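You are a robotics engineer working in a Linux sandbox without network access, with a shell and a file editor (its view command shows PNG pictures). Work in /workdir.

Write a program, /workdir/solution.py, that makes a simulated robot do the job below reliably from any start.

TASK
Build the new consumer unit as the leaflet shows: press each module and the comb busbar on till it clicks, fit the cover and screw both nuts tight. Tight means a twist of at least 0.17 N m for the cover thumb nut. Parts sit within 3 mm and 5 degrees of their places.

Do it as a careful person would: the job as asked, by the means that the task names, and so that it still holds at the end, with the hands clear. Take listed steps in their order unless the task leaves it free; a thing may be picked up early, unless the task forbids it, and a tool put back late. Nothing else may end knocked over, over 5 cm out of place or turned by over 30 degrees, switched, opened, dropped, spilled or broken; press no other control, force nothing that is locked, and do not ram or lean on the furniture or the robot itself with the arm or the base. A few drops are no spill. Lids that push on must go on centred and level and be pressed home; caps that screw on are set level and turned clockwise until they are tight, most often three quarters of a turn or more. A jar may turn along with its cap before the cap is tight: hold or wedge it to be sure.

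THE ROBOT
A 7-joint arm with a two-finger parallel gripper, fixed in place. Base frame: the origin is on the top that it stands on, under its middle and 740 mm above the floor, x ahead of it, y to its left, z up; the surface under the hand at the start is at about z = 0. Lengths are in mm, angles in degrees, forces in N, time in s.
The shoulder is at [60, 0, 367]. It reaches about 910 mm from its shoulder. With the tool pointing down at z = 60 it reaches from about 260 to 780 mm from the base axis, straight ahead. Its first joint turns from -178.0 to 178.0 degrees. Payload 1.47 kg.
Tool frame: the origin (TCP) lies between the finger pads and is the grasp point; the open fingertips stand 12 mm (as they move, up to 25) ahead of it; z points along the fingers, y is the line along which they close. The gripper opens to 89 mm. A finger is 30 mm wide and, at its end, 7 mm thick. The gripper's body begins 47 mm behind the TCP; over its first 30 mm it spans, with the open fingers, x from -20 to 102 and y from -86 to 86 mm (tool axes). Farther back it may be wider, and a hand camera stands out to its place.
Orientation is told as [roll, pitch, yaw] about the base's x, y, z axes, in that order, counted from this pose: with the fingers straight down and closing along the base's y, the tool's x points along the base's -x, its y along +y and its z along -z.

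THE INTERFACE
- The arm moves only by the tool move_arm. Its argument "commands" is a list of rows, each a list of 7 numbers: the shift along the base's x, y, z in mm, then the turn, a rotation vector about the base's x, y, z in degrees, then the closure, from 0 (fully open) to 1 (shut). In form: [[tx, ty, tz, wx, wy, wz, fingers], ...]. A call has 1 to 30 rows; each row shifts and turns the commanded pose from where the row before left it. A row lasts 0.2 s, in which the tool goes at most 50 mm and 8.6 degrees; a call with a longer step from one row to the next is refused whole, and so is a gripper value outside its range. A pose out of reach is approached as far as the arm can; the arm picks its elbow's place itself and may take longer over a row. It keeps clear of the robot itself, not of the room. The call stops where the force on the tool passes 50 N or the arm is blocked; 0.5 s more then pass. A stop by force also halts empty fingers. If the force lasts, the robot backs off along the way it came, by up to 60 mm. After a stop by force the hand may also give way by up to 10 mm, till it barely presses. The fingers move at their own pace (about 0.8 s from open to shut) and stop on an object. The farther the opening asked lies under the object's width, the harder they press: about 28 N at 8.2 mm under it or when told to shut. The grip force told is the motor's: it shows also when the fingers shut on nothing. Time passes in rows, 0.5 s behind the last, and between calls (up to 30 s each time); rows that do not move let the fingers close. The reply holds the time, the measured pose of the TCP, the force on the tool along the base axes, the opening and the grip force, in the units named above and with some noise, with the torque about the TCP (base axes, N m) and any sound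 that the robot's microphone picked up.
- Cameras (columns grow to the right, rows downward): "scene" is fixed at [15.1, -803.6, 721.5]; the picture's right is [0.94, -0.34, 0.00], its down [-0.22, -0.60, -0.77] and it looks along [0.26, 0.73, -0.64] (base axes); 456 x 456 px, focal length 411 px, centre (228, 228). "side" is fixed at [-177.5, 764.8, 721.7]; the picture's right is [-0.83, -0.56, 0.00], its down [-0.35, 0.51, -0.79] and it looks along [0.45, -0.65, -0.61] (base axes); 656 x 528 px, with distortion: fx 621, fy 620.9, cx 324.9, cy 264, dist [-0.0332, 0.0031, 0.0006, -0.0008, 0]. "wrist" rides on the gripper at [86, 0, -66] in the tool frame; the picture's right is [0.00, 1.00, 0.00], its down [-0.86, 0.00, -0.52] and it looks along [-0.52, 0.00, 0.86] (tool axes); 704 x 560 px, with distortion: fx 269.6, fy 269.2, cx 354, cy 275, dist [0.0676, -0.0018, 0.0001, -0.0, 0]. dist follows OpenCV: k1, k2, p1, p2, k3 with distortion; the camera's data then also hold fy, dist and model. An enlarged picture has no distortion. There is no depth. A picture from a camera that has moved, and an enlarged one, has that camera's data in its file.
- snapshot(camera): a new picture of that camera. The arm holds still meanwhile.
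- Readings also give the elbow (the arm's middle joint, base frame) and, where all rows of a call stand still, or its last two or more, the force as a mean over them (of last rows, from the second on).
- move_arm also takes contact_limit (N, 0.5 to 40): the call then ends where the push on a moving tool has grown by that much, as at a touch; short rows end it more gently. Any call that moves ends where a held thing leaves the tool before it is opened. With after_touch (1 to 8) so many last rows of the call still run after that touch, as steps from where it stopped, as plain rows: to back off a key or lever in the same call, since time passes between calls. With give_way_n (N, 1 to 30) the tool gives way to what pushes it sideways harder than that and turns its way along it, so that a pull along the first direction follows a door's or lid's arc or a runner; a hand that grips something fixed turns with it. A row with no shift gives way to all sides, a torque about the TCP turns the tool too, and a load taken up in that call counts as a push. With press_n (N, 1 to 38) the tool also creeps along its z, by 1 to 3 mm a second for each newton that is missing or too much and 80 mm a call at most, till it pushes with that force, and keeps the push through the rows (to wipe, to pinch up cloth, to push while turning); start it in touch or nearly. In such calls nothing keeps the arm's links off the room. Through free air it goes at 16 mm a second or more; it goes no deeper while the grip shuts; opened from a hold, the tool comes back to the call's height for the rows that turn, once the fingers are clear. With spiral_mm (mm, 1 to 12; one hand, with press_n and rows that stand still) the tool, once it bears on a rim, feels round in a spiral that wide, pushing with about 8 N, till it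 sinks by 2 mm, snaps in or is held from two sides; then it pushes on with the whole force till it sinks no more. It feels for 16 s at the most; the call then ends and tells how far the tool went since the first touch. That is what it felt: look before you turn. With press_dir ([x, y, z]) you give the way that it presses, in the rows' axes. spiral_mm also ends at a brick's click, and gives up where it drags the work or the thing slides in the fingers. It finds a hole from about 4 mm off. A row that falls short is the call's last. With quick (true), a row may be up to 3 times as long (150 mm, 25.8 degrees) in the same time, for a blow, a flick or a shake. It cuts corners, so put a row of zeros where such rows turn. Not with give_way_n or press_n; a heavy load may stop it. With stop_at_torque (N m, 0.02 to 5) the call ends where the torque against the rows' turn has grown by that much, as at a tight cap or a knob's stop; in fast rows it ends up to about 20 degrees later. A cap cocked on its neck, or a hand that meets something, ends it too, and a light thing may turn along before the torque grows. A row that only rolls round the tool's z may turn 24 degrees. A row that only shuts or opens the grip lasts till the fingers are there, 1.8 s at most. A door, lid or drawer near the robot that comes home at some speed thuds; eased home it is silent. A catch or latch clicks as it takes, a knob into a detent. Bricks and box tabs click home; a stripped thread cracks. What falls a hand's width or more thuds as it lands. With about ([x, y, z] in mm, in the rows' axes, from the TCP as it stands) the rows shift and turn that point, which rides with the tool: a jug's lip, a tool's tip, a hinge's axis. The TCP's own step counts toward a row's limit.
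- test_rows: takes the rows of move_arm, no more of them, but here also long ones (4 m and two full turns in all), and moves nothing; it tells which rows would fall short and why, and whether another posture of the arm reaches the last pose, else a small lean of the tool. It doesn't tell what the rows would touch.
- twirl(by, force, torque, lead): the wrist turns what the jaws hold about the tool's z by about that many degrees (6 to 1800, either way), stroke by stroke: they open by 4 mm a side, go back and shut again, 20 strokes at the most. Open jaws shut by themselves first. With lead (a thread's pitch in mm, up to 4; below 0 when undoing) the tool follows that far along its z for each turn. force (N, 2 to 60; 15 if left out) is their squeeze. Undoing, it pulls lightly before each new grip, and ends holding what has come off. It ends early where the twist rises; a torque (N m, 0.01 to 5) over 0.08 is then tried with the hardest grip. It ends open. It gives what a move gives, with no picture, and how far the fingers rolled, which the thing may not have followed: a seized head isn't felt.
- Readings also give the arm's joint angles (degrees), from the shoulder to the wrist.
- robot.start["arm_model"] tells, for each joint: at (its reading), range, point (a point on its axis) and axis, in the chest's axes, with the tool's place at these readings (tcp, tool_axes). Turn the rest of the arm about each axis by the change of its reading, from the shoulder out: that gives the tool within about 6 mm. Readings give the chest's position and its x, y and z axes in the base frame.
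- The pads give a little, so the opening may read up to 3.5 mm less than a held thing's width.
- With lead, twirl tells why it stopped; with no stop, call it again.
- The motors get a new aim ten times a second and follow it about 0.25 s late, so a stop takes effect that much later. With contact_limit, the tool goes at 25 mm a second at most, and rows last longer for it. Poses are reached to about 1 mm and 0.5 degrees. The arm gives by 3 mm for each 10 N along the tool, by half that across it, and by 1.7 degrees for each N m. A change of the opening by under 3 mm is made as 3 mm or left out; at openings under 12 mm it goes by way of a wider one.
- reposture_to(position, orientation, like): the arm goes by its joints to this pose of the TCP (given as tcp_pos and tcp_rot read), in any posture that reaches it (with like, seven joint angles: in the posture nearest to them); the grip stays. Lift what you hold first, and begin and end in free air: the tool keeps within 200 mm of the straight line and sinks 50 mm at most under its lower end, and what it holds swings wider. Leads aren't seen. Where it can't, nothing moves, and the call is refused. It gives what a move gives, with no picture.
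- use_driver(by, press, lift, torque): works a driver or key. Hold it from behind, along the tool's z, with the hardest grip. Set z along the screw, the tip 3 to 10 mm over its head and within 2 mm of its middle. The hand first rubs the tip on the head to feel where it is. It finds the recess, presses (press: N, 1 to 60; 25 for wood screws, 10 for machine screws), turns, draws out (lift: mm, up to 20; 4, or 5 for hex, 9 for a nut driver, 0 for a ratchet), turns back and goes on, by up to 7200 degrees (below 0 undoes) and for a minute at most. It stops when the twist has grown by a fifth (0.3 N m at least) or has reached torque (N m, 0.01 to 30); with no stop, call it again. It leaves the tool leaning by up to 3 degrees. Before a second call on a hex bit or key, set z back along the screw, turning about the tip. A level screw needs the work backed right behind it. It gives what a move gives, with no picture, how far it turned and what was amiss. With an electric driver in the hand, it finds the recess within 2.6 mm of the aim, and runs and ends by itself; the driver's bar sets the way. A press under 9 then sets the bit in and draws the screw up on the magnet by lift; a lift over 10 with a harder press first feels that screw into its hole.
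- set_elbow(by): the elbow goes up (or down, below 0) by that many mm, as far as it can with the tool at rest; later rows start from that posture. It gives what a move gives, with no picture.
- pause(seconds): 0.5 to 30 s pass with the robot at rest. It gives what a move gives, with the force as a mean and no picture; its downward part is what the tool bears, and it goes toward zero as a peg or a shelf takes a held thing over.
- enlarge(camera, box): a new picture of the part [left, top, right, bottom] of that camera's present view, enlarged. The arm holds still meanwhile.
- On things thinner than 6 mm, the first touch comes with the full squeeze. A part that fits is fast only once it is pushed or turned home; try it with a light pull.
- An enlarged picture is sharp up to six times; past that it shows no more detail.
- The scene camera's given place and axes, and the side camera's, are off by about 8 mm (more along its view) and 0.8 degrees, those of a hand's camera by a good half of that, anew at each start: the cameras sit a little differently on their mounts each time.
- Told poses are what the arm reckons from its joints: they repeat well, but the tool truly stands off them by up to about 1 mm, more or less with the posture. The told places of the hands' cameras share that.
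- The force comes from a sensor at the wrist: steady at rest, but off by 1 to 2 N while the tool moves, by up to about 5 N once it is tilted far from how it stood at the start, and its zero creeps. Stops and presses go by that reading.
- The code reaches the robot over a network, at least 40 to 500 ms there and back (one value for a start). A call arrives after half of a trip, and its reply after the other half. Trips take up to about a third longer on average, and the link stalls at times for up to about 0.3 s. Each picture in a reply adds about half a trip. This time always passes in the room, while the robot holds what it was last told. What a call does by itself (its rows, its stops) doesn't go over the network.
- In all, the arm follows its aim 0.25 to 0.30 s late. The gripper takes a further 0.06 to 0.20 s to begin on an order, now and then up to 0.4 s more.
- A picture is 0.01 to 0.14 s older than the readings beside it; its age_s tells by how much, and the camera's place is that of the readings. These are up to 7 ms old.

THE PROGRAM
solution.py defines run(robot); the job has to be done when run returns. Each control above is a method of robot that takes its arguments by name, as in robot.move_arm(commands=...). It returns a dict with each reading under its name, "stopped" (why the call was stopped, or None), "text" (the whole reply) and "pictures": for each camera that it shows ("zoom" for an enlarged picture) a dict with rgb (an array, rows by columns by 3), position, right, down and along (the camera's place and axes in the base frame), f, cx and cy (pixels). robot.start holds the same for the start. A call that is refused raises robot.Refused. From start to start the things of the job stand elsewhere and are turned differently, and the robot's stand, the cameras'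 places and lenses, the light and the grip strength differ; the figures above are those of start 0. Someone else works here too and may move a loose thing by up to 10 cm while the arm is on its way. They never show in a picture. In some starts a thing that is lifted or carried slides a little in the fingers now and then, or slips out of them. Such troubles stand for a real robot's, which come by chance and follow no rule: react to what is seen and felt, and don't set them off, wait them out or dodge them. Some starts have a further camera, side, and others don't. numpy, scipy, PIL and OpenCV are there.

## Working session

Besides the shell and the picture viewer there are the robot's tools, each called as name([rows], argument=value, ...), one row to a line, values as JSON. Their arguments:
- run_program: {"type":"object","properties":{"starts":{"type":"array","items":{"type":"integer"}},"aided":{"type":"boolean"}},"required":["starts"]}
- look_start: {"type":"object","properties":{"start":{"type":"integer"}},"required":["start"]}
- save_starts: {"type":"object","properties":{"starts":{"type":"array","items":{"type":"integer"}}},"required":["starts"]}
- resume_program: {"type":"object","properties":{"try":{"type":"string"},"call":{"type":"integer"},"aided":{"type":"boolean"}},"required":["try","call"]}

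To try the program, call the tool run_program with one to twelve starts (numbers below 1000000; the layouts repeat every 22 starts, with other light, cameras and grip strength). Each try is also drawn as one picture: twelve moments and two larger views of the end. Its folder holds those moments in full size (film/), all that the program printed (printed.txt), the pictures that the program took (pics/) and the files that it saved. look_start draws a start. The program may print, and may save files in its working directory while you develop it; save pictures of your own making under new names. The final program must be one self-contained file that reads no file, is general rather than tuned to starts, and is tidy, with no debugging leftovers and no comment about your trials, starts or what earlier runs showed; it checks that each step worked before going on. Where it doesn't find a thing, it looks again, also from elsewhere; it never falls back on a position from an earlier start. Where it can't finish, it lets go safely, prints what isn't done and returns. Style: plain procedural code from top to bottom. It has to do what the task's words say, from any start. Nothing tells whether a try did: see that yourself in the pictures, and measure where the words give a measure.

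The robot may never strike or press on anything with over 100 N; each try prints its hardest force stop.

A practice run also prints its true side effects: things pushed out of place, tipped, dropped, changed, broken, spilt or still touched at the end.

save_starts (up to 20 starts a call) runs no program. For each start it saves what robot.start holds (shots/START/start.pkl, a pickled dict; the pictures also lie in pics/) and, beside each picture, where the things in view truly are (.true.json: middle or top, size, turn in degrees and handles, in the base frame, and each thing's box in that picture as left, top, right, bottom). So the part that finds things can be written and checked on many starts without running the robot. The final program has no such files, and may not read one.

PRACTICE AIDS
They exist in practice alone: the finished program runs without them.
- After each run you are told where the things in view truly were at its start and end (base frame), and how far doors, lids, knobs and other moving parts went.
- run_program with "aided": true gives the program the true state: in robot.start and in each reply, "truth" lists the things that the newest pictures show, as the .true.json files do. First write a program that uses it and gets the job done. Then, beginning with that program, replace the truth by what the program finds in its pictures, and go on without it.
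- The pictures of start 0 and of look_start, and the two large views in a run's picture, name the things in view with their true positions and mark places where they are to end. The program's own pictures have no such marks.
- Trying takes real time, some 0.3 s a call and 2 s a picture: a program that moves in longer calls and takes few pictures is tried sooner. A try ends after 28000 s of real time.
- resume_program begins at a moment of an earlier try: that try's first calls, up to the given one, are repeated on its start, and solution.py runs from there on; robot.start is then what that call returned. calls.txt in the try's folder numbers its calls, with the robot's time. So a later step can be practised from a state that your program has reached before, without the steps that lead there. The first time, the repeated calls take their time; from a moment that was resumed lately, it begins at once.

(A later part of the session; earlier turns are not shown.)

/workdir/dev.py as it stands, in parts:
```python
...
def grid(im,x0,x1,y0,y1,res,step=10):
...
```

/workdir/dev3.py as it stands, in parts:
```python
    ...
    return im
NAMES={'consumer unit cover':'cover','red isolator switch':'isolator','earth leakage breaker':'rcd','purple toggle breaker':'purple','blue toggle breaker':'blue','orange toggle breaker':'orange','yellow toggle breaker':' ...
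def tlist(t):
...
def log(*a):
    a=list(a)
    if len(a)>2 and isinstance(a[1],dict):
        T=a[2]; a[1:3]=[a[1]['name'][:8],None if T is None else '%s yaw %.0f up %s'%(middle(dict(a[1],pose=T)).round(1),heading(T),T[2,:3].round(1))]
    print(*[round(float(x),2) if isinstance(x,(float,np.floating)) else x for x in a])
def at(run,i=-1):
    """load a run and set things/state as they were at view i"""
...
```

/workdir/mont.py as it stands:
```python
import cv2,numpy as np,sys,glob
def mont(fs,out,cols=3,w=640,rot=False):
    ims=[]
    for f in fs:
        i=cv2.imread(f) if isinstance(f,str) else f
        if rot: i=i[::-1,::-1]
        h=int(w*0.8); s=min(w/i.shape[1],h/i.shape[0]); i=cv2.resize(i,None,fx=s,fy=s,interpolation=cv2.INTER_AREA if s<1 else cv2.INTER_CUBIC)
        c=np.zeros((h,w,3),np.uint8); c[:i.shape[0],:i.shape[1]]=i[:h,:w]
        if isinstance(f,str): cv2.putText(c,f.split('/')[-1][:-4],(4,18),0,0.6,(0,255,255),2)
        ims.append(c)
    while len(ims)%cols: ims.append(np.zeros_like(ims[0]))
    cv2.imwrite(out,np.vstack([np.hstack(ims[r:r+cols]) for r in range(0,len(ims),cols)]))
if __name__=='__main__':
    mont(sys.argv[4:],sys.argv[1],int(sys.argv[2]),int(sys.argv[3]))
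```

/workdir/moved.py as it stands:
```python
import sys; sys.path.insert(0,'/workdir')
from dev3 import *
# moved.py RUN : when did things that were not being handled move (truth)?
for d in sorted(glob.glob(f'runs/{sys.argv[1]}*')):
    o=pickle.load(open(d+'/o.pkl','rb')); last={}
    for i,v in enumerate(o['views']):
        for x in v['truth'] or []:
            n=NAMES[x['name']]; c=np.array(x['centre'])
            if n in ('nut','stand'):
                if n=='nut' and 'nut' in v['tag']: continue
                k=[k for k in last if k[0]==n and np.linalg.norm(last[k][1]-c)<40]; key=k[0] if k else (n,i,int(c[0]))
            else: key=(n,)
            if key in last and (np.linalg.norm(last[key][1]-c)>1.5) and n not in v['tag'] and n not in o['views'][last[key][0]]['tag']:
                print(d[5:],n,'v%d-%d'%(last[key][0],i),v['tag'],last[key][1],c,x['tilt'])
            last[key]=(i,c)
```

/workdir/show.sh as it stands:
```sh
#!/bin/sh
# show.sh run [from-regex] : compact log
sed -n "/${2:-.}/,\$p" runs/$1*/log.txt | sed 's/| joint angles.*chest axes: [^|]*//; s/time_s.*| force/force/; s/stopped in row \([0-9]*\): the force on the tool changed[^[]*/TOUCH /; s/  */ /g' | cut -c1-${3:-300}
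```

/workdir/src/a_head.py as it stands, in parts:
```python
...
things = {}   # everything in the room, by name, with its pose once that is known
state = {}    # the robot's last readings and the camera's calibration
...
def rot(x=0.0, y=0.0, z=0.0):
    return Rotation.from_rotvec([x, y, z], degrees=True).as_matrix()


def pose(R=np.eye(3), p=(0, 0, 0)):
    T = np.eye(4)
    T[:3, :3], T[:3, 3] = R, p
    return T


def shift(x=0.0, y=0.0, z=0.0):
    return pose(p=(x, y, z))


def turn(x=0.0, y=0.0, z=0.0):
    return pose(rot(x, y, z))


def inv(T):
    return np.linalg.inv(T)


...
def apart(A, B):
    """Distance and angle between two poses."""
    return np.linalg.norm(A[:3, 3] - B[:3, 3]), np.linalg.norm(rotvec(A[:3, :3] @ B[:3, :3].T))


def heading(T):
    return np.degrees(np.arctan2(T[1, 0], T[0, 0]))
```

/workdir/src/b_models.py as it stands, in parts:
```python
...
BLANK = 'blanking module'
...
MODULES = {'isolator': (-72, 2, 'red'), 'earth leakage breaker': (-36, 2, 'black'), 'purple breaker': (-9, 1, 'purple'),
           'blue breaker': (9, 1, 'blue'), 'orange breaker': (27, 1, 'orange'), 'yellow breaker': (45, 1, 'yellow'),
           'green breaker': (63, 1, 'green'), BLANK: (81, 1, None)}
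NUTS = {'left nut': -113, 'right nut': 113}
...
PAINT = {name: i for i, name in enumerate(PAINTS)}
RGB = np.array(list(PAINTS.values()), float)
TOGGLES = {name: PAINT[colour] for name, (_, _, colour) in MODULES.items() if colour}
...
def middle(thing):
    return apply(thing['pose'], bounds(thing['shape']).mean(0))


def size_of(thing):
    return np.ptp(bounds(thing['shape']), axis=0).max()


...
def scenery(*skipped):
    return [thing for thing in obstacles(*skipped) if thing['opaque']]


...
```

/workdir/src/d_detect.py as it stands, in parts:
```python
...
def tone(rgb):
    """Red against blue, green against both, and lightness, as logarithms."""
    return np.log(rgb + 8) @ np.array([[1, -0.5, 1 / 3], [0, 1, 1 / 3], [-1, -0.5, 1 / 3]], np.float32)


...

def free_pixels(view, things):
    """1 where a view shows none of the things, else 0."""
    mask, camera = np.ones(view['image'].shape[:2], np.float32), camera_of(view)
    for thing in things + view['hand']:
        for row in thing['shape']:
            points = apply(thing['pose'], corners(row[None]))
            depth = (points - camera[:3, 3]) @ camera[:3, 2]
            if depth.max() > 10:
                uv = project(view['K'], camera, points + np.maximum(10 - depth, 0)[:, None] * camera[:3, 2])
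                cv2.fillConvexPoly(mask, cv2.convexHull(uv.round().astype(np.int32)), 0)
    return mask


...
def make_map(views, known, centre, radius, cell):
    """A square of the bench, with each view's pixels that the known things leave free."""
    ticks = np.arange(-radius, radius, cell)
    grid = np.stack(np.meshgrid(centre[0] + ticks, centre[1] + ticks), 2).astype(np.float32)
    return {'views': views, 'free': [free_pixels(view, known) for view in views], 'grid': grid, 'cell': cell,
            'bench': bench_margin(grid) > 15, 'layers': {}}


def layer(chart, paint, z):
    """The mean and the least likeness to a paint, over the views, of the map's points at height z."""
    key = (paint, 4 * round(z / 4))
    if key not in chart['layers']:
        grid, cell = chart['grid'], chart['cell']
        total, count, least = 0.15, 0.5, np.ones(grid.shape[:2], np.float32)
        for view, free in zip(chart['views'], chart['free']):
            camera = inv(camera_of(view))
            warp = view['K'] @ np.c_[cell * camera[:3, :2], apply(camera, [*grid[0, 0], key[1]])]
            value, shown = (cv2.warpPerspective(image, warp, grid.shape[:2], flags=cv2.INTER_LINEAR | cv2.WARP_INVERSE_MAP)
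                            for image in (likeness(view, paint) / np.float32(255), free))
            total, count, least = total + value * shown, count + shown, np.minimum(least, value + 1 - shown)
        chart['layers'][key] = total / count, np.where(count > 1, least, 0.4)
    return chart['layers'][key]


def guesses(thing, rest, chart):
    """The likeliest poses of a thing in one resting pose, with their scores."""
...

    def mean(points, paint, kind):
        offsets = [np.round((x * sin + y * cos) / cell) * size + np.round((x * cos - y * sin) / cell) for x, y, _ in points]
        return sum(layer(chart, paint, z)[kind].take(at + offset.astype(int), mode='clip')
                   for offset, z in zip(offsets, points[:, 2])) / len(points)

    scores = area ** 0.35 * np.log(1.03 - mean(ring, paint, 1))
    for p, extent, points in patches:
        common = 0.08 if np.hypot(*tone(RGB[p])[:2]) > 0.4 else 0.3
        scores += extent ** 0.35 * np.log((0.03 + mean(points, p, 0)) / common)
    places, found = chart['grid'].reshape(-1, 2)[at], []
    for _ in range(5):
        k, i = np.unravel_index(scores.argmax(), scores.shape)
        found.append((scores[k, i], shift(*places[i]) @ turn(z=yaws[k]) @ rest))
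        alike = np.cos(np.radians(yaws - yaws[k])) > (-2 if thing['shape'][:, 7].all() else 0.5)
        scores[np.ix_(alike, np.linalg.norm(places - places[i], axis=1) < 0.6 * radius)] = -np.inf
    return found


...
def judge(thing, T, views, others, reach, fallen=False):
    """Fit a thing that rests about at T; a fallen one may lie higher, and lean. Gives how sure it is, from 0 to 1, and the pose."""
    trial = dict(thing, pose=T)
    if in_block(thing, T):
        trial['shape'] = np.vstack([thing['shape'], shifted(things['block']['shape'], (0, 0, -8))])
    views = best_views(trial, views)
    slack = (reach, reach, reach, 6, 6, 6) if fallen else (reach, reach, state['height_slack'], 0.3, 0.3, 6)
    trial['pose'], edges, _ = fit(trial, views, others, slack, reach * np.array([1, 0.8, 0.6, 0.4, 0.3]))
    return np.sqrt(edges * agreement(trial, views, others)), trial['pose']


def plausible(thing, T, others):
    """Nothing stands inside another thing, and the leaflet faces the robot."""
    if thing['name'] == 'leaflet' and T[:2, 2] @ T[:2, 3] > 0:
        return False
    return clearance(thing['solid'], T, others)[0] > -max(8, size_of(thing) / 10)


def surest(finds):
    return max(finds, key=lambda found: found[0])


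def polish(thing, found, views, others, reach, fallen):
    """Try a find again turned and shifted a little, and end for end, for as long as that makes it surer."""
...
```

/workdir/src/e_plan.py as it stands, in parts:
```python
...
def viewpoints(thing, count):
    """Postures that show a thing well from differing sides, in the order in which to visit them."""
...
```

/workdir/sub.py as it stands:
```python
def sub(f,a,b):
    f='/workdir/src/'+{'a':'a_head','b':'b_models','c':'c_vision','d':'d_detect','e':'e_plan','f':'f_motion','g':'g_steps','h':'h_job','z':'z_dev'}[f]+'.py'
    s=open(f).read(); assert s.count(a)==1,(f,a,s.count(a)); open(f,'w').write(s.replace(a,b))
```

```bash
cd /workdir
f(){ ./show.sh 024_start$1 "$2" 135 | grep -E "find|plan|TROUBLE|fallen|hover|MOVED|DROP|=====|STOP|grip|reach" | head -$3; }; f 134 "===== purple" 34; echo; f 132 "===== blue" 14; echo; f 138 "===== blue" 14; echo; f 137 "===== right" 14
```

```text
[163 v38 303s] ===== purple breaker
[180 v46 322s] find leaflet [559.5 -87.2 132.7] yaw -90 up [-0. 0.9 0.5] 0.79
[180 v46 322s] find cover [498.1 342.7 42.4] yaw 69 up [-0. 0. 1.] 0.72
[180 v46 322s] find purple b [ 260.8 -259.6 45.1] yaw -87 up [-0. 0. 1.] 0.54
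[180 v46 322s] find blue bre [211. 193.1 45.1] yaw -101 up [-0. -0. 1.] 0.58
[180 v46 322s] find orange b [ 270.3 -411.8 45.2] yaw -87 up [-0. 0. 1.] 0.63
[180 v46 322s] find yellow b [240.7 343.3 45.3] yaw -102 up [0. 0. 1.] 0.57
[180 v46 322s] find green br [ 263.6 -304.2 45.1] yaw -86 up [-0. 0. 1.] 0.58
[180 v46 322s] find blanking [334.8 373.3 8.9] yaw 53 up [ 1. 0. -0.] 0.66
[180 v46 322s] find busbar [ 414.5 -332.8 7.7] yaw -114 up [-0. 0.5 0.9] 0.74
[180 v46 322s] find left nut [ 397.8 -436.6 10.1] yaw 45 up [-0. -0. 1.] 0.73
[180 v46 322s] find right nu [ 148.8 -266.3 10.1] yaw -46 up [-0. 0. 1.] 0.66
[185 v48 361s] find purple b [ 261.1 -260.8 45.1] yaw -87 up [0. 0. 1.] 0.52
[189 v50 370s] find purple b [ 466.4 -154.8 43.1] yaw -4 up [ 0. -1. -0.] 0.63
[189 v50 370s] plan False 17.60 37.60 [ 0. -21.6 48. ] [ 0. 0.9 -0.5] [ 90.1 -429.9 0. ]
[192 v51 383s] hover purple b [ 467.1 -153.7 43.1] yaw -5 up [ 0. -1. -0.] 0.00 [1.2 1.6]
[192 v51 383s] TROUBLE purple breaker it isn't where it was
[197 v53 390s] find purple b [ 301. -256.9 37.1] yaw -170 up [0. 0. 1.] 0.10
[201 v55 398s] find purple b [ 473.6 -344. 42.9] yaw 64 up [-0. 1. -0.] 0.08
[201 v55 398s] fallen purple b [ 298.3 -193.3 55.2] yaw 143 up [ 0.4 -0.9 -0.1] 0.31
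[218 v63 431s] find leaflet [559.6 -87.5 132.7] yaw -90 up [-0. 0.9 0.5] 0.75
[218 v63 431s] find cover [498.1 342.8 42.4] yaw 69 up [0. 0. 1.] 0.76
[218 v63 431s] find purple b [ 260.9 -259.6 45.1] yaw -86 up [-0. 0. 1.] 0.54
[218 v63 431s] find blue bre [210.8 193.4 45.1] yaw -101 up [-0. -0. 1.] 0.58
[218 v63 431s] find orange b [ 270.4 -411.7 45.3] yaw -87 up [-0. 0. 1.] 0.64
[218 v63 431s] find yellow b [240.1 343.3 45.3] yaw -101 up [0. 0. 1.] 0.59
[218 v63 431s] find green br [ 263.5 -303.6 45.1] yaw -86 up [-0. 0. 1.] 0.60
[218 v63 431s] find blanking [334.7 373.9 8.8] yaw 62 up [ 1. 0. -0.] 0.66
[218 v63 431s] find busbar [ 414.6 -332.9 7.8] yaw -114 up [-0. 0.5 0.9] 0.71
[218 v63 431s] find left nut [ 397.9 -436.6 10.1] yaw 45 up [ 0. -0. 1.] 0.72
[218 v63 431s] find right nu [ 149.1 -267. 10.2] yaw -58 up [-0. 0. 1.] 0.71
[223 v65 470s] find purple b [ 260.5 -260.8 45.1] yaw -86 up [0. 0. 1.] 0.57
[227 v67 482s] find purple b [ 261. -260.7 45.3] yaw -86 up [-0. 0. 1.] 0.53
[227 v67 482s] fallen purple b [ 465.5 -113.5 44.5] yaw -81 up [ 1. -0.3 0.1] 0.76

[183 v45 343s] ===== blue breaker
[187 v47 349s] find blue bre [ 247.9 -386.8 34. ] yaw 84 up [-0. 0.3 -1. ] 0.38
[192 v49 365s] find blue bre [ 243.9 -380.8 34. ] yaw 96 up [-0. -0.3 -1. ] 0.32
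[192 v49 365s] fallen blue bre [ 453.5 -255.6 46.7] yaw 179 up [-0.9 0. -0.4] 0.95
[192 v49 365s] plan False 45.90 65.90 [-20.2 42. 22.9] [1. 0. 0.] [ 120.1 -422.9 8.8]
[195 v50 380s] hover blue bre [ 454.3 -255.6 46.7] yaw 175 up [-0.9 0. -0.4] 0.01 [2.5 3.9]
[195 v50 380s] TROUBLE blue breaker it isn't where it was
[200 v52 388s] find blue bre [ 437.1 -394.8 42.9] yaw 4 up [-0. 1. -0.] 0.06
[205 v54 399s] find blue bre [ 258.5 -425.1 45. ] yaw -24 up [-0. -0. 1.] 0.39
[205 v54 399s] fallen blue bre [455.5 -88. 77.9] yaw -178 up [-0.4 0.9 0.1] 0.77
[205 v54 399s] plan False 17.60 37.60 [ 0. 5.7 51.1] [ 0. -0.7 -0.7] [ 120. -460.1 0. ]
[209 v55 414s] hover blue bre [456.4 -87. 77.9] yaw -174 up [-0.4 0.9 0.1] 0.02 [3.5 3.6]
[209 v55 414s] TROUBLE blue breaker it isn't where it was
[215 v57 425s] find blue bre [ 357.9 -228.7 42.9] yaw -0 up [-0. 1. 0.] 0.12

[173 v41 373s] ===== blue breaker
[173 v41 373s] MOVED blue breaker
[177 v43 380s] find blue bre [227.7 -1.4 45. ] yaw -88 up [-0. -0. 1.] 0.57
[181 v45 393s] find blue bre [228. -3. 45.] yaw -89 up [0. 0. 1.] 0.62
[181 v45 393s] plan True 45.00 65.00 [ 8.5 0. 72.2] [ 0. 0. -1.] [ 309.8 -209.4 29.2]
[196 v46 434s] hover blue bre [228.5 -3.1 44.9] yaw -90 up [ 0. -0. 1.] 0.72 [0.4 0.1]
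[198 v46 440s] reach SHORT 22.51
[199 v46 442s] TROUBLE blue breaker the fingers didn't get down to it
[207 v48 458s] find blue bre [228.3 -3.2 45. ] yaw -90 up [ 0. -0. 1.] 0.76
[207 v48 458s] plan True 45.00 65.00 [ 8.5 0. 72.2] [ 0. 0. -1.] [ 309.8 -209.4 29.2]
[212 v49 469s] hover blue bre [228.2 -3.4 45. ] yaw -89 up [ 0. -0. 1.] 0.69 [0.2 0.1]
[215 v49 478s] grip 44.60 25.20 [-0.1, 0.2, 2.5]
[238 v52 517s] reach TOUCH 2.92
[248 v54 535s] ===== orange breaker

[624 v132 1337s] ===== right nut
[629 v134 1348s] find right nu [-115.5 -299. 10.1] yaw 131 up [-0. 0. 1.] 0.85
[629 v134 1348s] plan True 25.00 45.00 [ 0. 0. 35.5] [ 0. 0. -1.] [ 140. -299.7 92.6]
[632 v135 1354s] hover right nu [-115.2 -298.8 10.1] yaw 131 up [-0. 0. 1.] 0.82 [0.3 0. ]
[637 v135 1366s] grip 14.50 0.20 [-0.5, 0.2, -0.6]
[640 v135 1371s] TROUBLE right nut the fingers didn't close on it as they should
[646 v137 1384s] find right nu [-127.5 -230.9 10.1] yaw -3 up [0. 0. 1.] 0.81
[646 v137 1384s] plan True 25.00 45.00 [ 0. 0. 35.5] [ 0. 0. -1.] [ 140. -299.7 92.6]
[649 v138 1388s] hover right nu [-127.7 -230.8 10.1] yaw -3 up [-0. 0. 1.] 0.79 [0.2 0. ]
[653 v138 1398s] grip 24.40 25.20 [-0.7, 0.3, 0.0]
[657 v138 1405s] DROP 44.95
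[658 v138 1407s] TROUBLE right nut DROPPED on purpose
[664 v140 1416s] find right nu [ -6.2 -186.3 12.5] yaw 22 up [-0. 1. 0.] 0.10
[670 v142 1426s] find right nu [ 147.8 -299.8 147.6] yaw 57 up [-0. -0. 1.] 0.19
```

```bash
cd /workdir; for r in 024_start134 024_start136; do echo "== $r"; grep -B4 -A2 -E "TROUBLE.*(slipped)" runs/$r/log.txt | sed 's/  */ /g; s/the commanded pose is now the measured one//' | grep -E "grip|STOP|reach|find|in hand" | cut -c1-120; done;  ./show.sh 024_start134 . 130 | sed -n 1,22p; python3 moved.py 024 | head -20
```

```text
== 024_start134
[87 v24 178s] grip 44.80 25.40 [1.5, -0.3, 1.5]
[91 v24 185s] STOP reposture_to the held thing left the tool;  [90.0, -440.2, 196.3] 35.50
[97 v26 195s] find earth le [ 87.2 -359.4 17.8] yaw -27 up [-1. -0. -0.] 0.83
[408 v115 981s] grip 45.10 25.80 [-0.2, 0.4, -0.8]
[409 v115 983s] STOP move_arm stopped in row 3: the held thing left the tool;  [208.5, 185.6, 105.0] 35.20
[414 v117 991s] find blue bre [212.3 193.8 45.1] yaw -101 up [-0. -0. 1.] 0.69
[426 v118 1015s] grip 44.80 25.00 [-1.2, -0.6, 1.6]
[427 v118 1016s] STOP move_arm stopped in row 3: the held thing left the tool;  [211.2, 186.0, 102.5] 35.20
[432 v120 1023s] find blue bre [213.4 194.1 45.1] yaw -101 up [-0. 0. 1.] 0.62
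== 024_start136
[127 v33 310s] grip 44.80 26.00 [0.6, -1.6, 0.1]
[130 v33 316s] STOP reposture_to the held thing left the tool;  [388.7, -583.8, 178.0] 35.70
[135 v35 324s] find earth le [ 404.4 -589.3 17.9] yaw 19 up [ 1. -0. -0.] 0.78
[356 v86 821s] grip 44.80 25.40 [-0.2, -0.9, 0.4]
[357 v86 822s] STOP move_arm stopped in row 3: the held thing left the tool;  [186.0, 320.0, 100.9] 35.30
[362 v88 831s] find yellow b [185. 327.5 45. ] yaw -76 up [-0. -0. 1.] 0.59
[366 v90 845s] find yellow b [184.9 327.4 45.1] yaw -76 up [-0. -0. 1.] 0.60
[398 v96 940s] grip 44.80 25.30 [-0.9, -1.3, 0.9]
[399 v96 942s] STOP move_arm stopped in row 3: the held thing left the tool;  [441.5, -158.9, 52.2] 35.30
[404 v98 952s] find yellow b [ 473.7 -160.7 8.9] yaw -154 up [-1. 0. 0.] 0.85
[412 v99 975s] grip 44.80 24.70 [-1.2, -1.5, 0.4]
[414 v99 978s] STOP move_arm stopped in row 6: the held thing left the tool;  [440.3, -158.8, 153.2] 35.30
[419 v101 987s] find yellow b [ 444.7 -176.8 8.8] yaw 96 up [-1. -0. 0.] 0.75
[429 v102 1011s] grip 45.80 25.00 [-0.4, -0.8, 0.5]
[434 v103 1019s] in hand 0.61 [1.1 0.3 1.2] [-0. 0.1 0. ]
[438 v103 1030s] reach stopped in row 4: the held thing left the tool;  0.57
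[443 v105 1040s] find yellow b [566.4 287.3 8.9] yaw 41 up [-1. -0. 0.] 0.63
[18 v7 27s] find unit [311.7 -45. 55. ] yaw -90 up [-0. -0. 1.] 0.50
[18 v7 27s] find leaflet [557.8 -85. 132.3] yaw -90 up [-0. 0.9 0.5] 0.73
[18 v7 27s] find cover [496.6 343.2 41.9] yaw 68 up [-0. 0. 1.] 0.68
[31 v13 60s] find unit [309.3 -49.8 48.6] yaw -91 up [0. 0. 1.] 0.63
[31 v13 60s] calibration [0.78, 0.59] [-3.4 5. -0.9] [ 0.1 0.7 -0.6] [309.9 -50.5 0.5] -89.84
[31 v13 60s] calibration [0.78, 0.59] [-3.7 5. -0.9] [ 0.1 0.7 -0.7] [309.9 -50.5 0.5] -89.74
[31 v13 60s] calibration [0.77] [-3.7 5. -0.9] [ 0.1 0.7 -0.8] [309.9 -50.5 0.5] -89.72
[31 v13 60s] calibration [0.77] [-3.7 5. -0.9] [ 0.1 0.7 -0.8] [309.9 -50.5 0.5] -89.72
[31 v13 60s] find leaflet [559.5 -87.3 132.7] yaw -90 up [-0. 0.9 0.5] 0.78
[31 v13 60s] find cover [498.2 342.6 42.2] yaw 69 up [-0. 0. 1.] 0.73
[31 v13 60s] find isolator [230.2 289.9 45.2] yaw -102 up [-0. 0. 1.] 0.63
[31 v13 60s] find earth le [ 132.5 -509.6 18. ] yaw 101 up [ 1. -0. -0.] 0.69
[31 v13 60s] find purple b [-87.7 450.6 34.1] yaw 29 up [ 0. -0.3 -1. ] 0.26
[31 v13 60s] find blue bre [211. 192.8 45.1] yaw -101 up [-0. 0. 1.] 0.58
[31 v13 60s] find orange b [ 270.8 -411.8 45.2] yaw -87 up [-0. 0. 1.] 0.62
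[31 v13 60s] find yellow b [240.8 343.3 45.2] yaw -102 up [-0. 0. 1.] 0.58
[31 v13 60s] find green br [ 263.9 -304.5 45.2] yaw -86 up [-0. 0. 1.] 0.56
[31 v13 60s] find blanking [334.8 373. 8.9] yaw 47 up [ 1. 0. -0.] 0.64
[31 v13 60s] find busbar [ 414.8 -333.1 7.7] yaw -114 up [-0. 0.5 0.9] 0.73
[31 v13 60s] find left nut [ 398.1 -436.6 10.2] yaw -33 up [ 0. -0. 1.] 0.72
[31 v13 60s] find right nu [ 149.2 -266.3 10.1] yaw -35 up [-0. 0. 1.] 0.72
[31 v13 60s] wall 440
024_start134 busbar v93-94 purple breaker [ 415. -334.    8.] [ 415. -353.    8.] 28
024_start134 block v93-94 purple breaker [ 370. -300.    8.] [ 368. -300.    8.] 0
```

```bash
cd /workdir; cat > t3.py <<'E'
from dev3 import *
for run,name in (('024_start134','purple breaker'),('023_start127','earth leakage breaker')):
    V,t=at(run,14); state['height_slack']=.1
    part=things[name]; c=[x['centre'] for a,x in t if a in name][0]; print(c)
    names=[*MODULES,'block','busbar',*NUTS]
    for n in list(things):
        if 'stand' in n or n=='wall': del things[n]
    for n in names[names.index(name):]: things[n]['pose']=None
    if 'earth' in name: things['isolator']['pose']=V[14]['poses'][name]
    chart=make_map(V[:8],scenery(part),(250,0),900,3)
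    for rest in part['rests'][:4]:
        for sc,T in guesses(part,rest,chart):
            m=middle(dict(part,pose=T)); near=np.linalg.norm(m[:2]-c[:2])<40
            s,T2=judge(part,T,V[:8],scenery(part),6) if near else (0,T); print('*' if near else ' ',round(sc,1),m.round(),round(heading(T)),T[2,:3].round(1),round(s,2), plausible(part,T,scenery(part)))
    im=np.hstack([layer(chart,PAINT['white'],z)[0]*(0.4+0.6*chart['bench']) for z in (36,)]+[layer(chart,TOGGLES[name],66 if 'purple' in name else 20)[0]])
    cv2.imwrite('v/%s.png'%name[0],(255*im).astype(np.uint8))
cv2.imwrite('v/a.png',np.vstack([cv2.imread('v/p.png'),cv2.imread('v/e.png')]))
E
python3 t3.py
```

```text
[262.0, -261.0, 46.0]
  12.0 [-56. 210.  45.] 82 [0. 0. 1.] 0 False
  11.8 [-62. 216.  45.] -105 [0. 0. 1.] 0 True
  11.7 [ -80. -132.   45.] 90 [0. 0. 1.] 0 True
  11.0 [-80. 234.  45.] 180 [0. 0. 1.] 0 True
  10.9 [ 658. -696.   45.] 112 [0. 0. 1.] 0 True
  12.9 [646.  96.   9.] 105 [1. 0. 0.] 0 False
  10.9 [598.  96.   9.] 105 [1. 0. 0.] 0 False
  9.9 [640.  96.   9.] 0 [1. 0. 0.] 0 False
  9.3 [634. 120.   9.] -98 [1. 0. 0.] 0 False
  9.2 [562.  90.   9.] 98 [1. 0. 0.] 0 False
  13.2 [634.  90.   9.] -83 [-1.  0.  0.] 0 False
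  11.2 [598. 102.   9.] -68 [-1.  0.  0.] 0 False
  10.3 [646.  78.   9.] -8 [-1.  0.  0.] 0 False
  9.3 [622. 102.   9.] -150 [-1.  0.  0.] 0 False
  9.0 [562. 114.   9.] -68 [-1.  0.  0.] 0 False
  11.8 [-56. 204.  37.] 75 [0. 0. 1.] 0 True
  11.7 [-68. 210.  37.] -142 [0. 0. 1.] 0 True
  11.4 [550. 114.  37.] -98 [0. 0. 1.] 0 False
  11.3 [ -80. -126.   37.] 90 [0. 0. 1.] 0 True
  10.9 [ 688. -690.   37.] 105 [0. 0. 1.] 0 True
[450.0, -555.0, 18.0]
  6.1 [-104.  216.   45.] -112 [0. 0. 1.] 0 False
  5.7 [ -98. -768.   45.] -90 [0. 0. 1.] 0 True
  5.0 [  -8. -768.   45.] -90 [0. 0. 1.] 0 True
  4.7 [-128.  240.   45.] -158 [0. 0. 1.] 0 True
  3.8 [ -62. -774.   45.] -98 [0. 0. 1.] 0 True
* 13.1 [ 442. -558.   18.] 98 [1. 0. 0.] 0.21 True
* 9.4 [ 436. -546.   18.] 7 [1. 0. 0.] 0.14 True
* 8.8 [ 436. -534.   18.] -142 [1. 0. 0.] 0.01 True
  8.7 [226. 114.  18.] -83 [1. 0. 0.] 0 True
  7.8 [220. 126.  18.] -165 [1. 0. 0.] 0 True
* 13.8 [ 454. -552.   18.] -75 [-1.  0.  0.] 0.21 True
* 9.0 [ 442. -540.   18.] 45 [-1.  0.  0.] 0.12 True
* 8.2 [ 418. -540.   18.] -105 [-1.  0.  0.] 0.02 True
* 7.1 [ 430. -534.   18.] 165 [-1.  0.  0.] 0.11 True
  6.6 [232. 120.  18.] 82 [-1.  0.  0.] 0 True
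  5.8 [ -98. -774.   37.] -90 [0. 0. 1.] 0 True
  5.7 [-104.  210.   37.] -112 [0. 0. 1.] 0 True
  4.8 [  -8. -774.   37.] -90 [0. 0. 1.] 0 True
  4.2 [-122.  228.   37.] 180 [0. 0. 1.] 0 True
* 3.8 [ 436. -528.   37.] -68 [0. 0. 1.] 0.06 True
```

View /workdir/v/a.png

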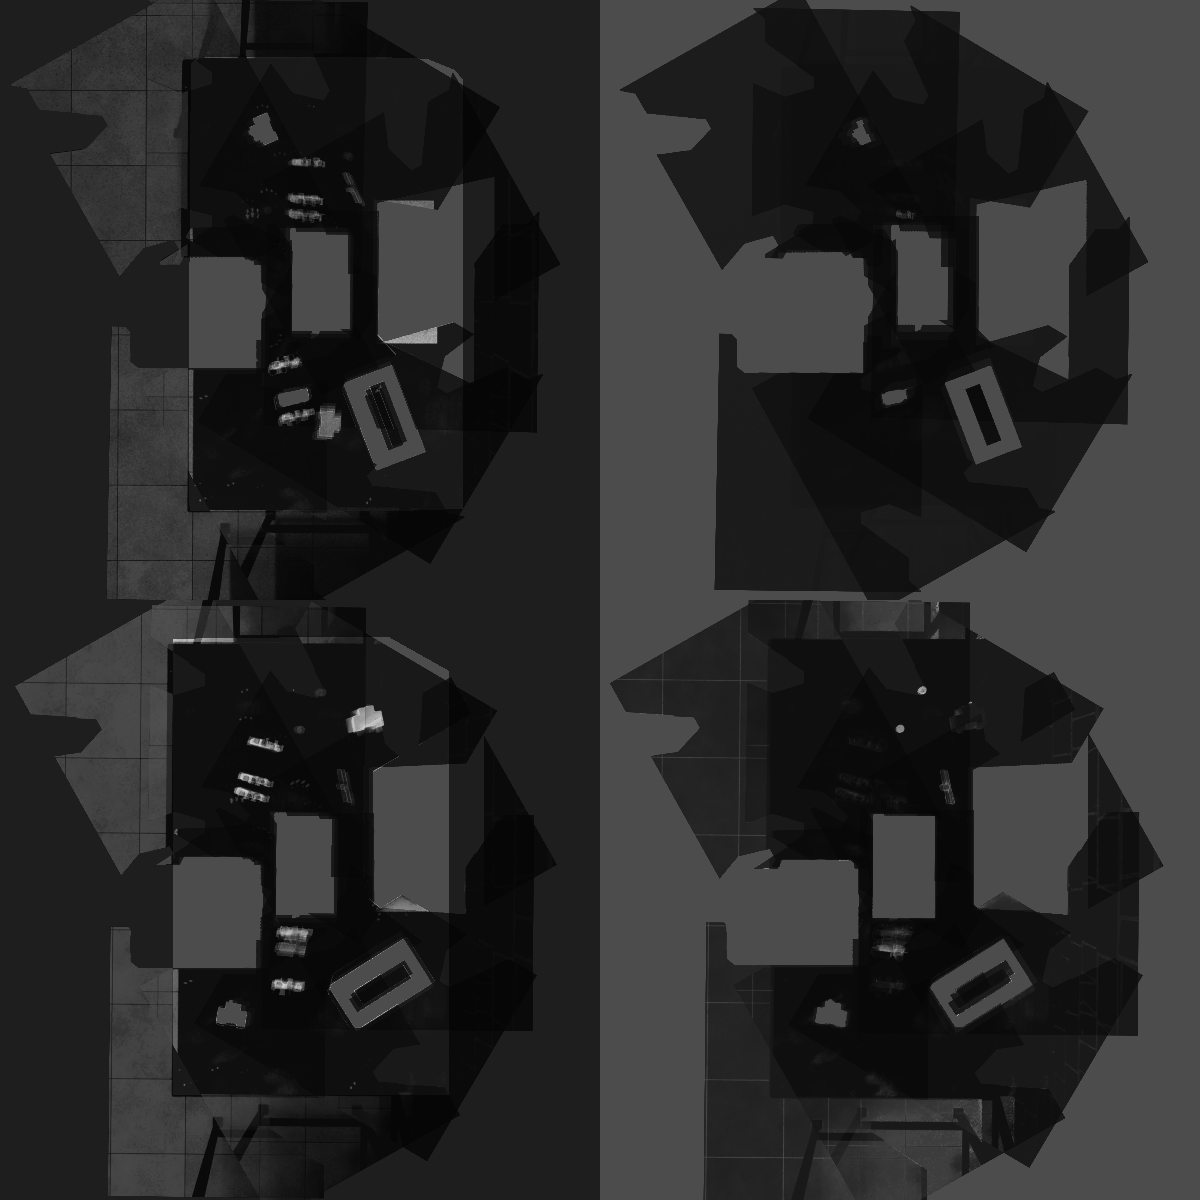

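```bash
cd /workdir; cat > t3.py <<'E'
from dev3 import *
run,name='023_start127','earth leakage breaker'
V,t=at(run,14); state['height_slack']=.1
part=things[name]; T0=V[14]['poses']['isolator']
names=[*MODULES,'block','busbar',*NUTS]
for n in list(things):
    if 'stand' in n or n=='wall': del things[n]
for n in names[names.index(name):]: things[n]['pose']=None
things['isolator']['pose']=V[14]['poses'][name]
s,T0=polish(part,judge(part,T0,V[:8],scenery(part),6),V[:8],scenery(part),6,False); print(s,T0)
chart=make_map(V[:8],scenery(part),(250,0),900,3)
nose=lambda T:round(np.degrees(np.arctan2(T[1,2],T[0,2])))
print('true',middle(dict(part,pose=T0)),nose(T0),T0[2,0])
for rest in part['rests'][1:3]:
    for sc,T in guesses(part,rest,chart)[:2]:
        s,T2=judge(part,T,V[:8],scenery(part),6); s3,T3=polish(part,(s,T2),V[:8],scenery(part),6,False)
        print(round(sc,1),*[(middle(dict(part,pose=X)).round(),nose(X),X[2,0].round()) for X in (T,T2,T3)],round(s,2),round(s3,2))
E
python3 t3.py
```

```text
0.6528577917645778 [[   0.01   -0.98   -0.21  461.31]
 [   0.      0.21   -0.98 -517.2 ]
 [   1.      0.01    0.01   17.67]
 [   0.      0.      0.      1.  ]]
true [ 453.54 -553.43   17.89] -102 0.999934524365814
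13.1 (array([ 442., -558.,   18.]), -82, np.float64(1.0)) (array([ 441., -557.,   18.]), -81, np.float64(1.0)) (array([ 441., -557.,   18.]), -81, np.float64(1.0)) 0.21 0.21
9.4 (array([ 436., -546.,   18.]), -172, np.float64(1.0)) (array([ 438., -545.,   18.]), -174, np.float64(1.0)) (array([ 439., -545.,   18.]), -175, np.float64(1.0)) 0.14 0.16
13.8 (array([ 454., -552.,   18.]), -75, np.float64(-1.0)) (array([ 456., -552.,   18.]), -74, np.float64(-1.0)) (array([ 456., -552.,   18.]), -74, np.float64(-1.0)) 0.21 0.21
9.0 (array([ 442., -540.,   18.]), 45, np.float64(-1.0)) (array([ 441., -542.,   18.]), 46, np.float64(-1.0)) (array([ 441., -543.,   18.]), 46, np.float64(-1.0)) 0.12 0.13
```

```bash
cd /workdir; cat > t3.py <<'E'
from dev3 import *
import dev3
def mk(variant):
    def pol(thing,found,views,others,reach):
        s=size_of(thing)/9
        if variant=='now': return polish(thing,found,views,others,reach,False)
        sh=[(0,0),(s,0),(-s,0),(0,s),(0,-s)]
        if variant=='combo': tr=[(shift(*p)@turn(z=y),reach) for p in sh for y in (0,15,-15)]
        if variant=='wide': tr=[(shift(*p),reach) for p in sh]+[(turn(z=y),reach) for y in (12,-12)]+[(turn(z=y),2*reach) for y in (0,20,-20)]
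        for _ in range(3):
            sure,T=found; c=pose(rot(z=heading(T)),middle(dict(thing,pose=T)))
            def J(n,r):
                X=c@n@inv(c)@T
                if r>reach: X=judge(thing,X,views,others,r)[1]
                return judge(thing,X,views,others,reach)
            found=surest([found]+[J(n,r) for n,r in tr]+[judge(thing,T@turn(z=180),views,others,reach)])
            if found[0]<sure+.03: break
        return found
    return pol
R={}
rng=np.random.default_rng(int(sys.argv[1]))
for run in sys.argv[2:]:
    V,t=at(run,14); state['height_slack']=.1
    for name in ['isolator','earth leakage breaker','orange breaker','green breaker',BLANK,'busbar']:
        part=things[name]; T0=part['pose']
        if T0 is None: continue
        for k in range(2):
            a=rng.uniform(0,6.28); c=shift(*middle(part)); T=shift(10*np.cos(a),10*np.sin(a))@c@turn(z=rng.choice([-1,1])*rng.uniform(8,22))@inv(c)@T0
            f=judge(part,T,V[:8],scenery(part),6)
            for var in ('now','combo','wide'):
                t0=time.time(); s,X=mk(var)(part,f,V[:8],scenery(part),6); d=apart(X,T0)
                ok=np.linalg.norm(middle(dict(part,pose=X))-middle(part))<3 and min(d[1],180-d[1])<5
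                R.setdefault((var,T0[2,2]>.5),[]).append((ok,time.time()-t0))
for k in sorted(R): print(k,len(R[k]),np.mean(R[k],0))
E
(timeout 560 python3 t3.py 1 023_start130 023_start126 024_start133 > st1.txt 2>&1 &); timeout 560 python3 t3.py 2 023_start131 023_start125 024_start137; sleep 15; cat st1.txt
```

```text
('combo', np.False_) 14 [1.   2.82]
('combo', np.True_) 22 [1.   2.32]
('now', np.False_) 14 [1.   1.56]
('now', np.True_) 22 [0.91 1.32]
('wide', np.False_) 14 [1.   2.46]
('wide', np.True_) 22 [1.   2.26]
('combo', np.False_) 12 [0.83 2.66]
('combo', np.True_) 24 [1.   2.32]
('now', np.False_) 12 [0.75 1.44]
('now', np.True_) 24 [1.   1.41]
('wide', np.False_) 12 [0.83 2.34]
('wide', np.True_) 24 [0.96 2.27]
```

```bash
cd /workdir; python3 - <<'E'
from sub import sub
sub('d',"""        total, count, least = 0.15, 0.5, np.ones(grid.shape[:2], np.float32)
""","""        least = np.ones(grid.shape[:2], np.float32)
        total, count = 0.4 * usual(paint) * least, 0.5 * least
""")
sub('d','''def free_pixels(''','''def usual(paint):
    """The likeness to a paint that a pixel has by chance."""
    return 0.06 if np.hypot(*tone(RGB[paint])[:2]) > 0.4 and paint > PAINT['groove'] else 0.3


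def free_pixels(''')
sub('d',"""        common = 0.08 if np.hypot(*tone(RGB[p])[:2]) > 0.4 else 0.3
        scores += extent ** 0.35 * np.log((0.03 + mean(points, p, 0)) / common)
""","""        scores += extent ** 0.35 * np.log((0.03 + mean(points, p, 0)) / (0.02 + usual(p)))
""")
E
python3 -c "
from dev3 import *
for n,p in PAINT.items(): print(n,round(np.hypot(*tone(RGB[p])[:2]),2),end='; ')"
f(){ ./show.sh 024_start$1 "$2" 135 | grep -E "find|plan|TROUBLE|fallen|hover|MOVED|DROP|=====|STOP|grip|reach" | grep -vE "find (leaf|cover|left|right|busb|blank|green|yell|oran)" | head -$3; }; echo; f 134 "blue breaker DROPPED" 22; echo;  f 122 "isolator DROPPED" 26
```

```text
wood 0.38; pine 0.46; groove 0.49; white 0.01; black 0.04; slate 0.08; grey 0.07; brass 0.82; copper 0.75; handle 0.42; red 0.94; purple 0.51; blue 0.82; orange 1.04; yellow 0.98; green 0.48; 
[449 v121 1052s] TROUBLE blue breaker DROPPED on purpose
[455 v123 1060s] find blue bre [ 173.6 -125.7 8.8] yaw 93 up [-1. -0. 0.] 0.56
[459 v125 1071s] find blue bre [ 173.7 -125.9 8.8] yaw 103 up [-1. -0. 0.] 0.58
[459 v125 1071s] fallen blue bre [ 468.3 -228.7 57.3] yaw 167 up [-0.5 -0.2 -0.8] 0.93
[459 v125 1071s] plan False 45.90 65.90 [-23.5 -44.9 22.9] [ 0.7 0.7 -0. ] [ 71.6 -397.9 8.8]
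[463 v126 1094s] hover blue bre [ 467.8 -228.3 57.3] yaw 167 up [-0.5 -0.2 -0.8] 0.04 [0.7 0.1]
[463 v126 1094s] TROUBLE blue breaker it isn't where it was
[468 v128 1101s] find blue bre [ 478.6 -377.7 43.1] yaw -143 up [-0. -1. 0.] 0.10
[472 v130 1110s] find blue bre [ 306.5 -367.9 34.1] yaw 140 up [-0. -0.3 -1. ] 0.29
[472 v130 1110s] fallen blue bre [ 295.9 -376.1 71. ] yaw -68 up [-0.6 0.2 0.8] 0.52
[472 v130 1110s] plan False 17.60 37.60 [ 0. 10.3 50.9] [ 0. -0.3 -1. ] [ 90.1 -430.1 0. ]
[475 v131 1131s] hover blue bre [ 294.3 -375.8 71. ] yaw -69 up [-0.6 0.2 0.8] 0.01 [1.4 0.7]
[475 v131 1131s] TROUBLE blue breaker it isn't where it was
[480 v133 1137s] find blue bre [ 328.7 -556.5 45.1] yaw 132 up [ 0. -0. 1.] 0.08
[484 v135 1146s] find blue bre [ 173.5 -164.5 36.8] yaw -147 up [-0. 0.7 -0.7] 0.27
[484 v135 1146s] fallen blue bre [ 239.9 -160. 78.5] yaw -180 up [-0.1 0.9 0.4] 0.87
[484 v135 1146s] plan False 17.60 37.60 [-0. 12.7 60.1] [ 0. -0.3 -1. ] [ 90.1 -430.1 0. ]
[488 v136 1166s] hover blue bre [ 240.9 -158.1 78.5] yaw -179 up [-0.1 0.9 0.4] 0.06 [2.2 0.1]
[488 v136 1166s] TROUBLE blue breaker it isn't where it was
[494 v138 1176s] find blue bre [ 173. -125. 8.8] yaw 17 up [-1. -0. -0.] 0.73
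[494 v138 1176s] TROUBLE blue breaker there is no way to move it
[499 v140 1185s] find blue bre [ 174. -125.2 8.9] yaw -83 up [-1. 0. -0.] 0.73

[51 v16 127s] TROUBLE isolator DROPPED on purpose
[56 v18 134s] find isolator [324.7 269.2 94.6] yaw -90 up [ 0. -0. 1.] 0.34
[60 v20 147s] find isolator [307.3 268.2 94.8] yaw -82 up [0. 0. 1.] 0.30
[60 v20 147s] fallen isolator [276.2 243.5 18.1] yaw 57 up [ 1. 0.1 -0.1] 0.85
[60 v20 147s] TROUBLE isolator there is no way to move it
[65 v22 176s] find isolator [271.5 394.5 42.9] yaw -132 up [0. 1. 0.] 0.05
[69 v24 186s] find isolator [473.8 128.5 37.1] yaw -178 up [0. 0. 1.] 0.16
[69 v24 186s] fallen isolator [449. 268.8 85.7] yaw 90 up [0.3 1. 0. ] 0.48
[69 v24 186s] plan False 45.90 65.90 [17.4 50.9 22.9] [-0.7 -0.7 0. ] [ 78.6 498. 17.8]
[72 v25 216s] hover isolator [449.7 269.9 85.7] yaw 94 up [0.3 1. 0. ] 0.06 [1.7 4.1]
[72 v25 216s] TROUBLE isolator it isn't where it was
[77 v27 225s] find isolator [366.9 402.2 42.9] yaw -81 up [ 0. 1. -0.] 0.16
[81 v29 234s] find isolator [459.6 269.6 85.7] yaw 89 up [0.3 1. 0. ] 0.04
[81 v29 234s] fallen isolator [320.5 264. 68.2] yaw -86 up [ 0. -0.1 1. ] 0.70
[81 v29 234s] plan True 45.00 65.00 [ 8.5 0. 72.2] [ 0. 0. -1.] [310.5 272.1 29.3]
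[84 v30 247s] hover isolator [320.7 263.6 68.2] yaw -86 up [ 0. -0.1 1. ] 0.80 [0.5 0.1]
[91 v30 259s] grip 44.80 24.80 [0.7, -0.2, -0.1]
[109 v33 280s] reach TOUCH 3.11
[120 v35 297s] ===== earth leakage breaker
[124 v37 303s] find earth le [ 458.6 -225.2 17.8] yaw 112 up [ 1. 0. -0.] 0.85
[124 v37 303s] plan False 45.00 65.00 [19.3 0. 75.7] [-0.7 -0. -0.7] [ 480. -279.9 0. ]
[127 v38 312s] hover earth le [ 458.4 -225.3 17.8] yaw 99 up [ 1. 0. -0.] 0.77 [0.3 0.1]
[130 v38 320s] grip 44.80 25.10 [2.6, 0.7, 1.2]
[142 v39 344s] reach TOUCH 4.47
[149 v41 356s] find earth le [ 481.5 -279.9 37.4] yaw -0 up [-0. 0. 1.] 0.80
[149 v41 356s] plan True 45.00 65.00 [ 8.5 0. 72.2] [ 0. 0. -1.] [310.5 236.1 29.2]
```

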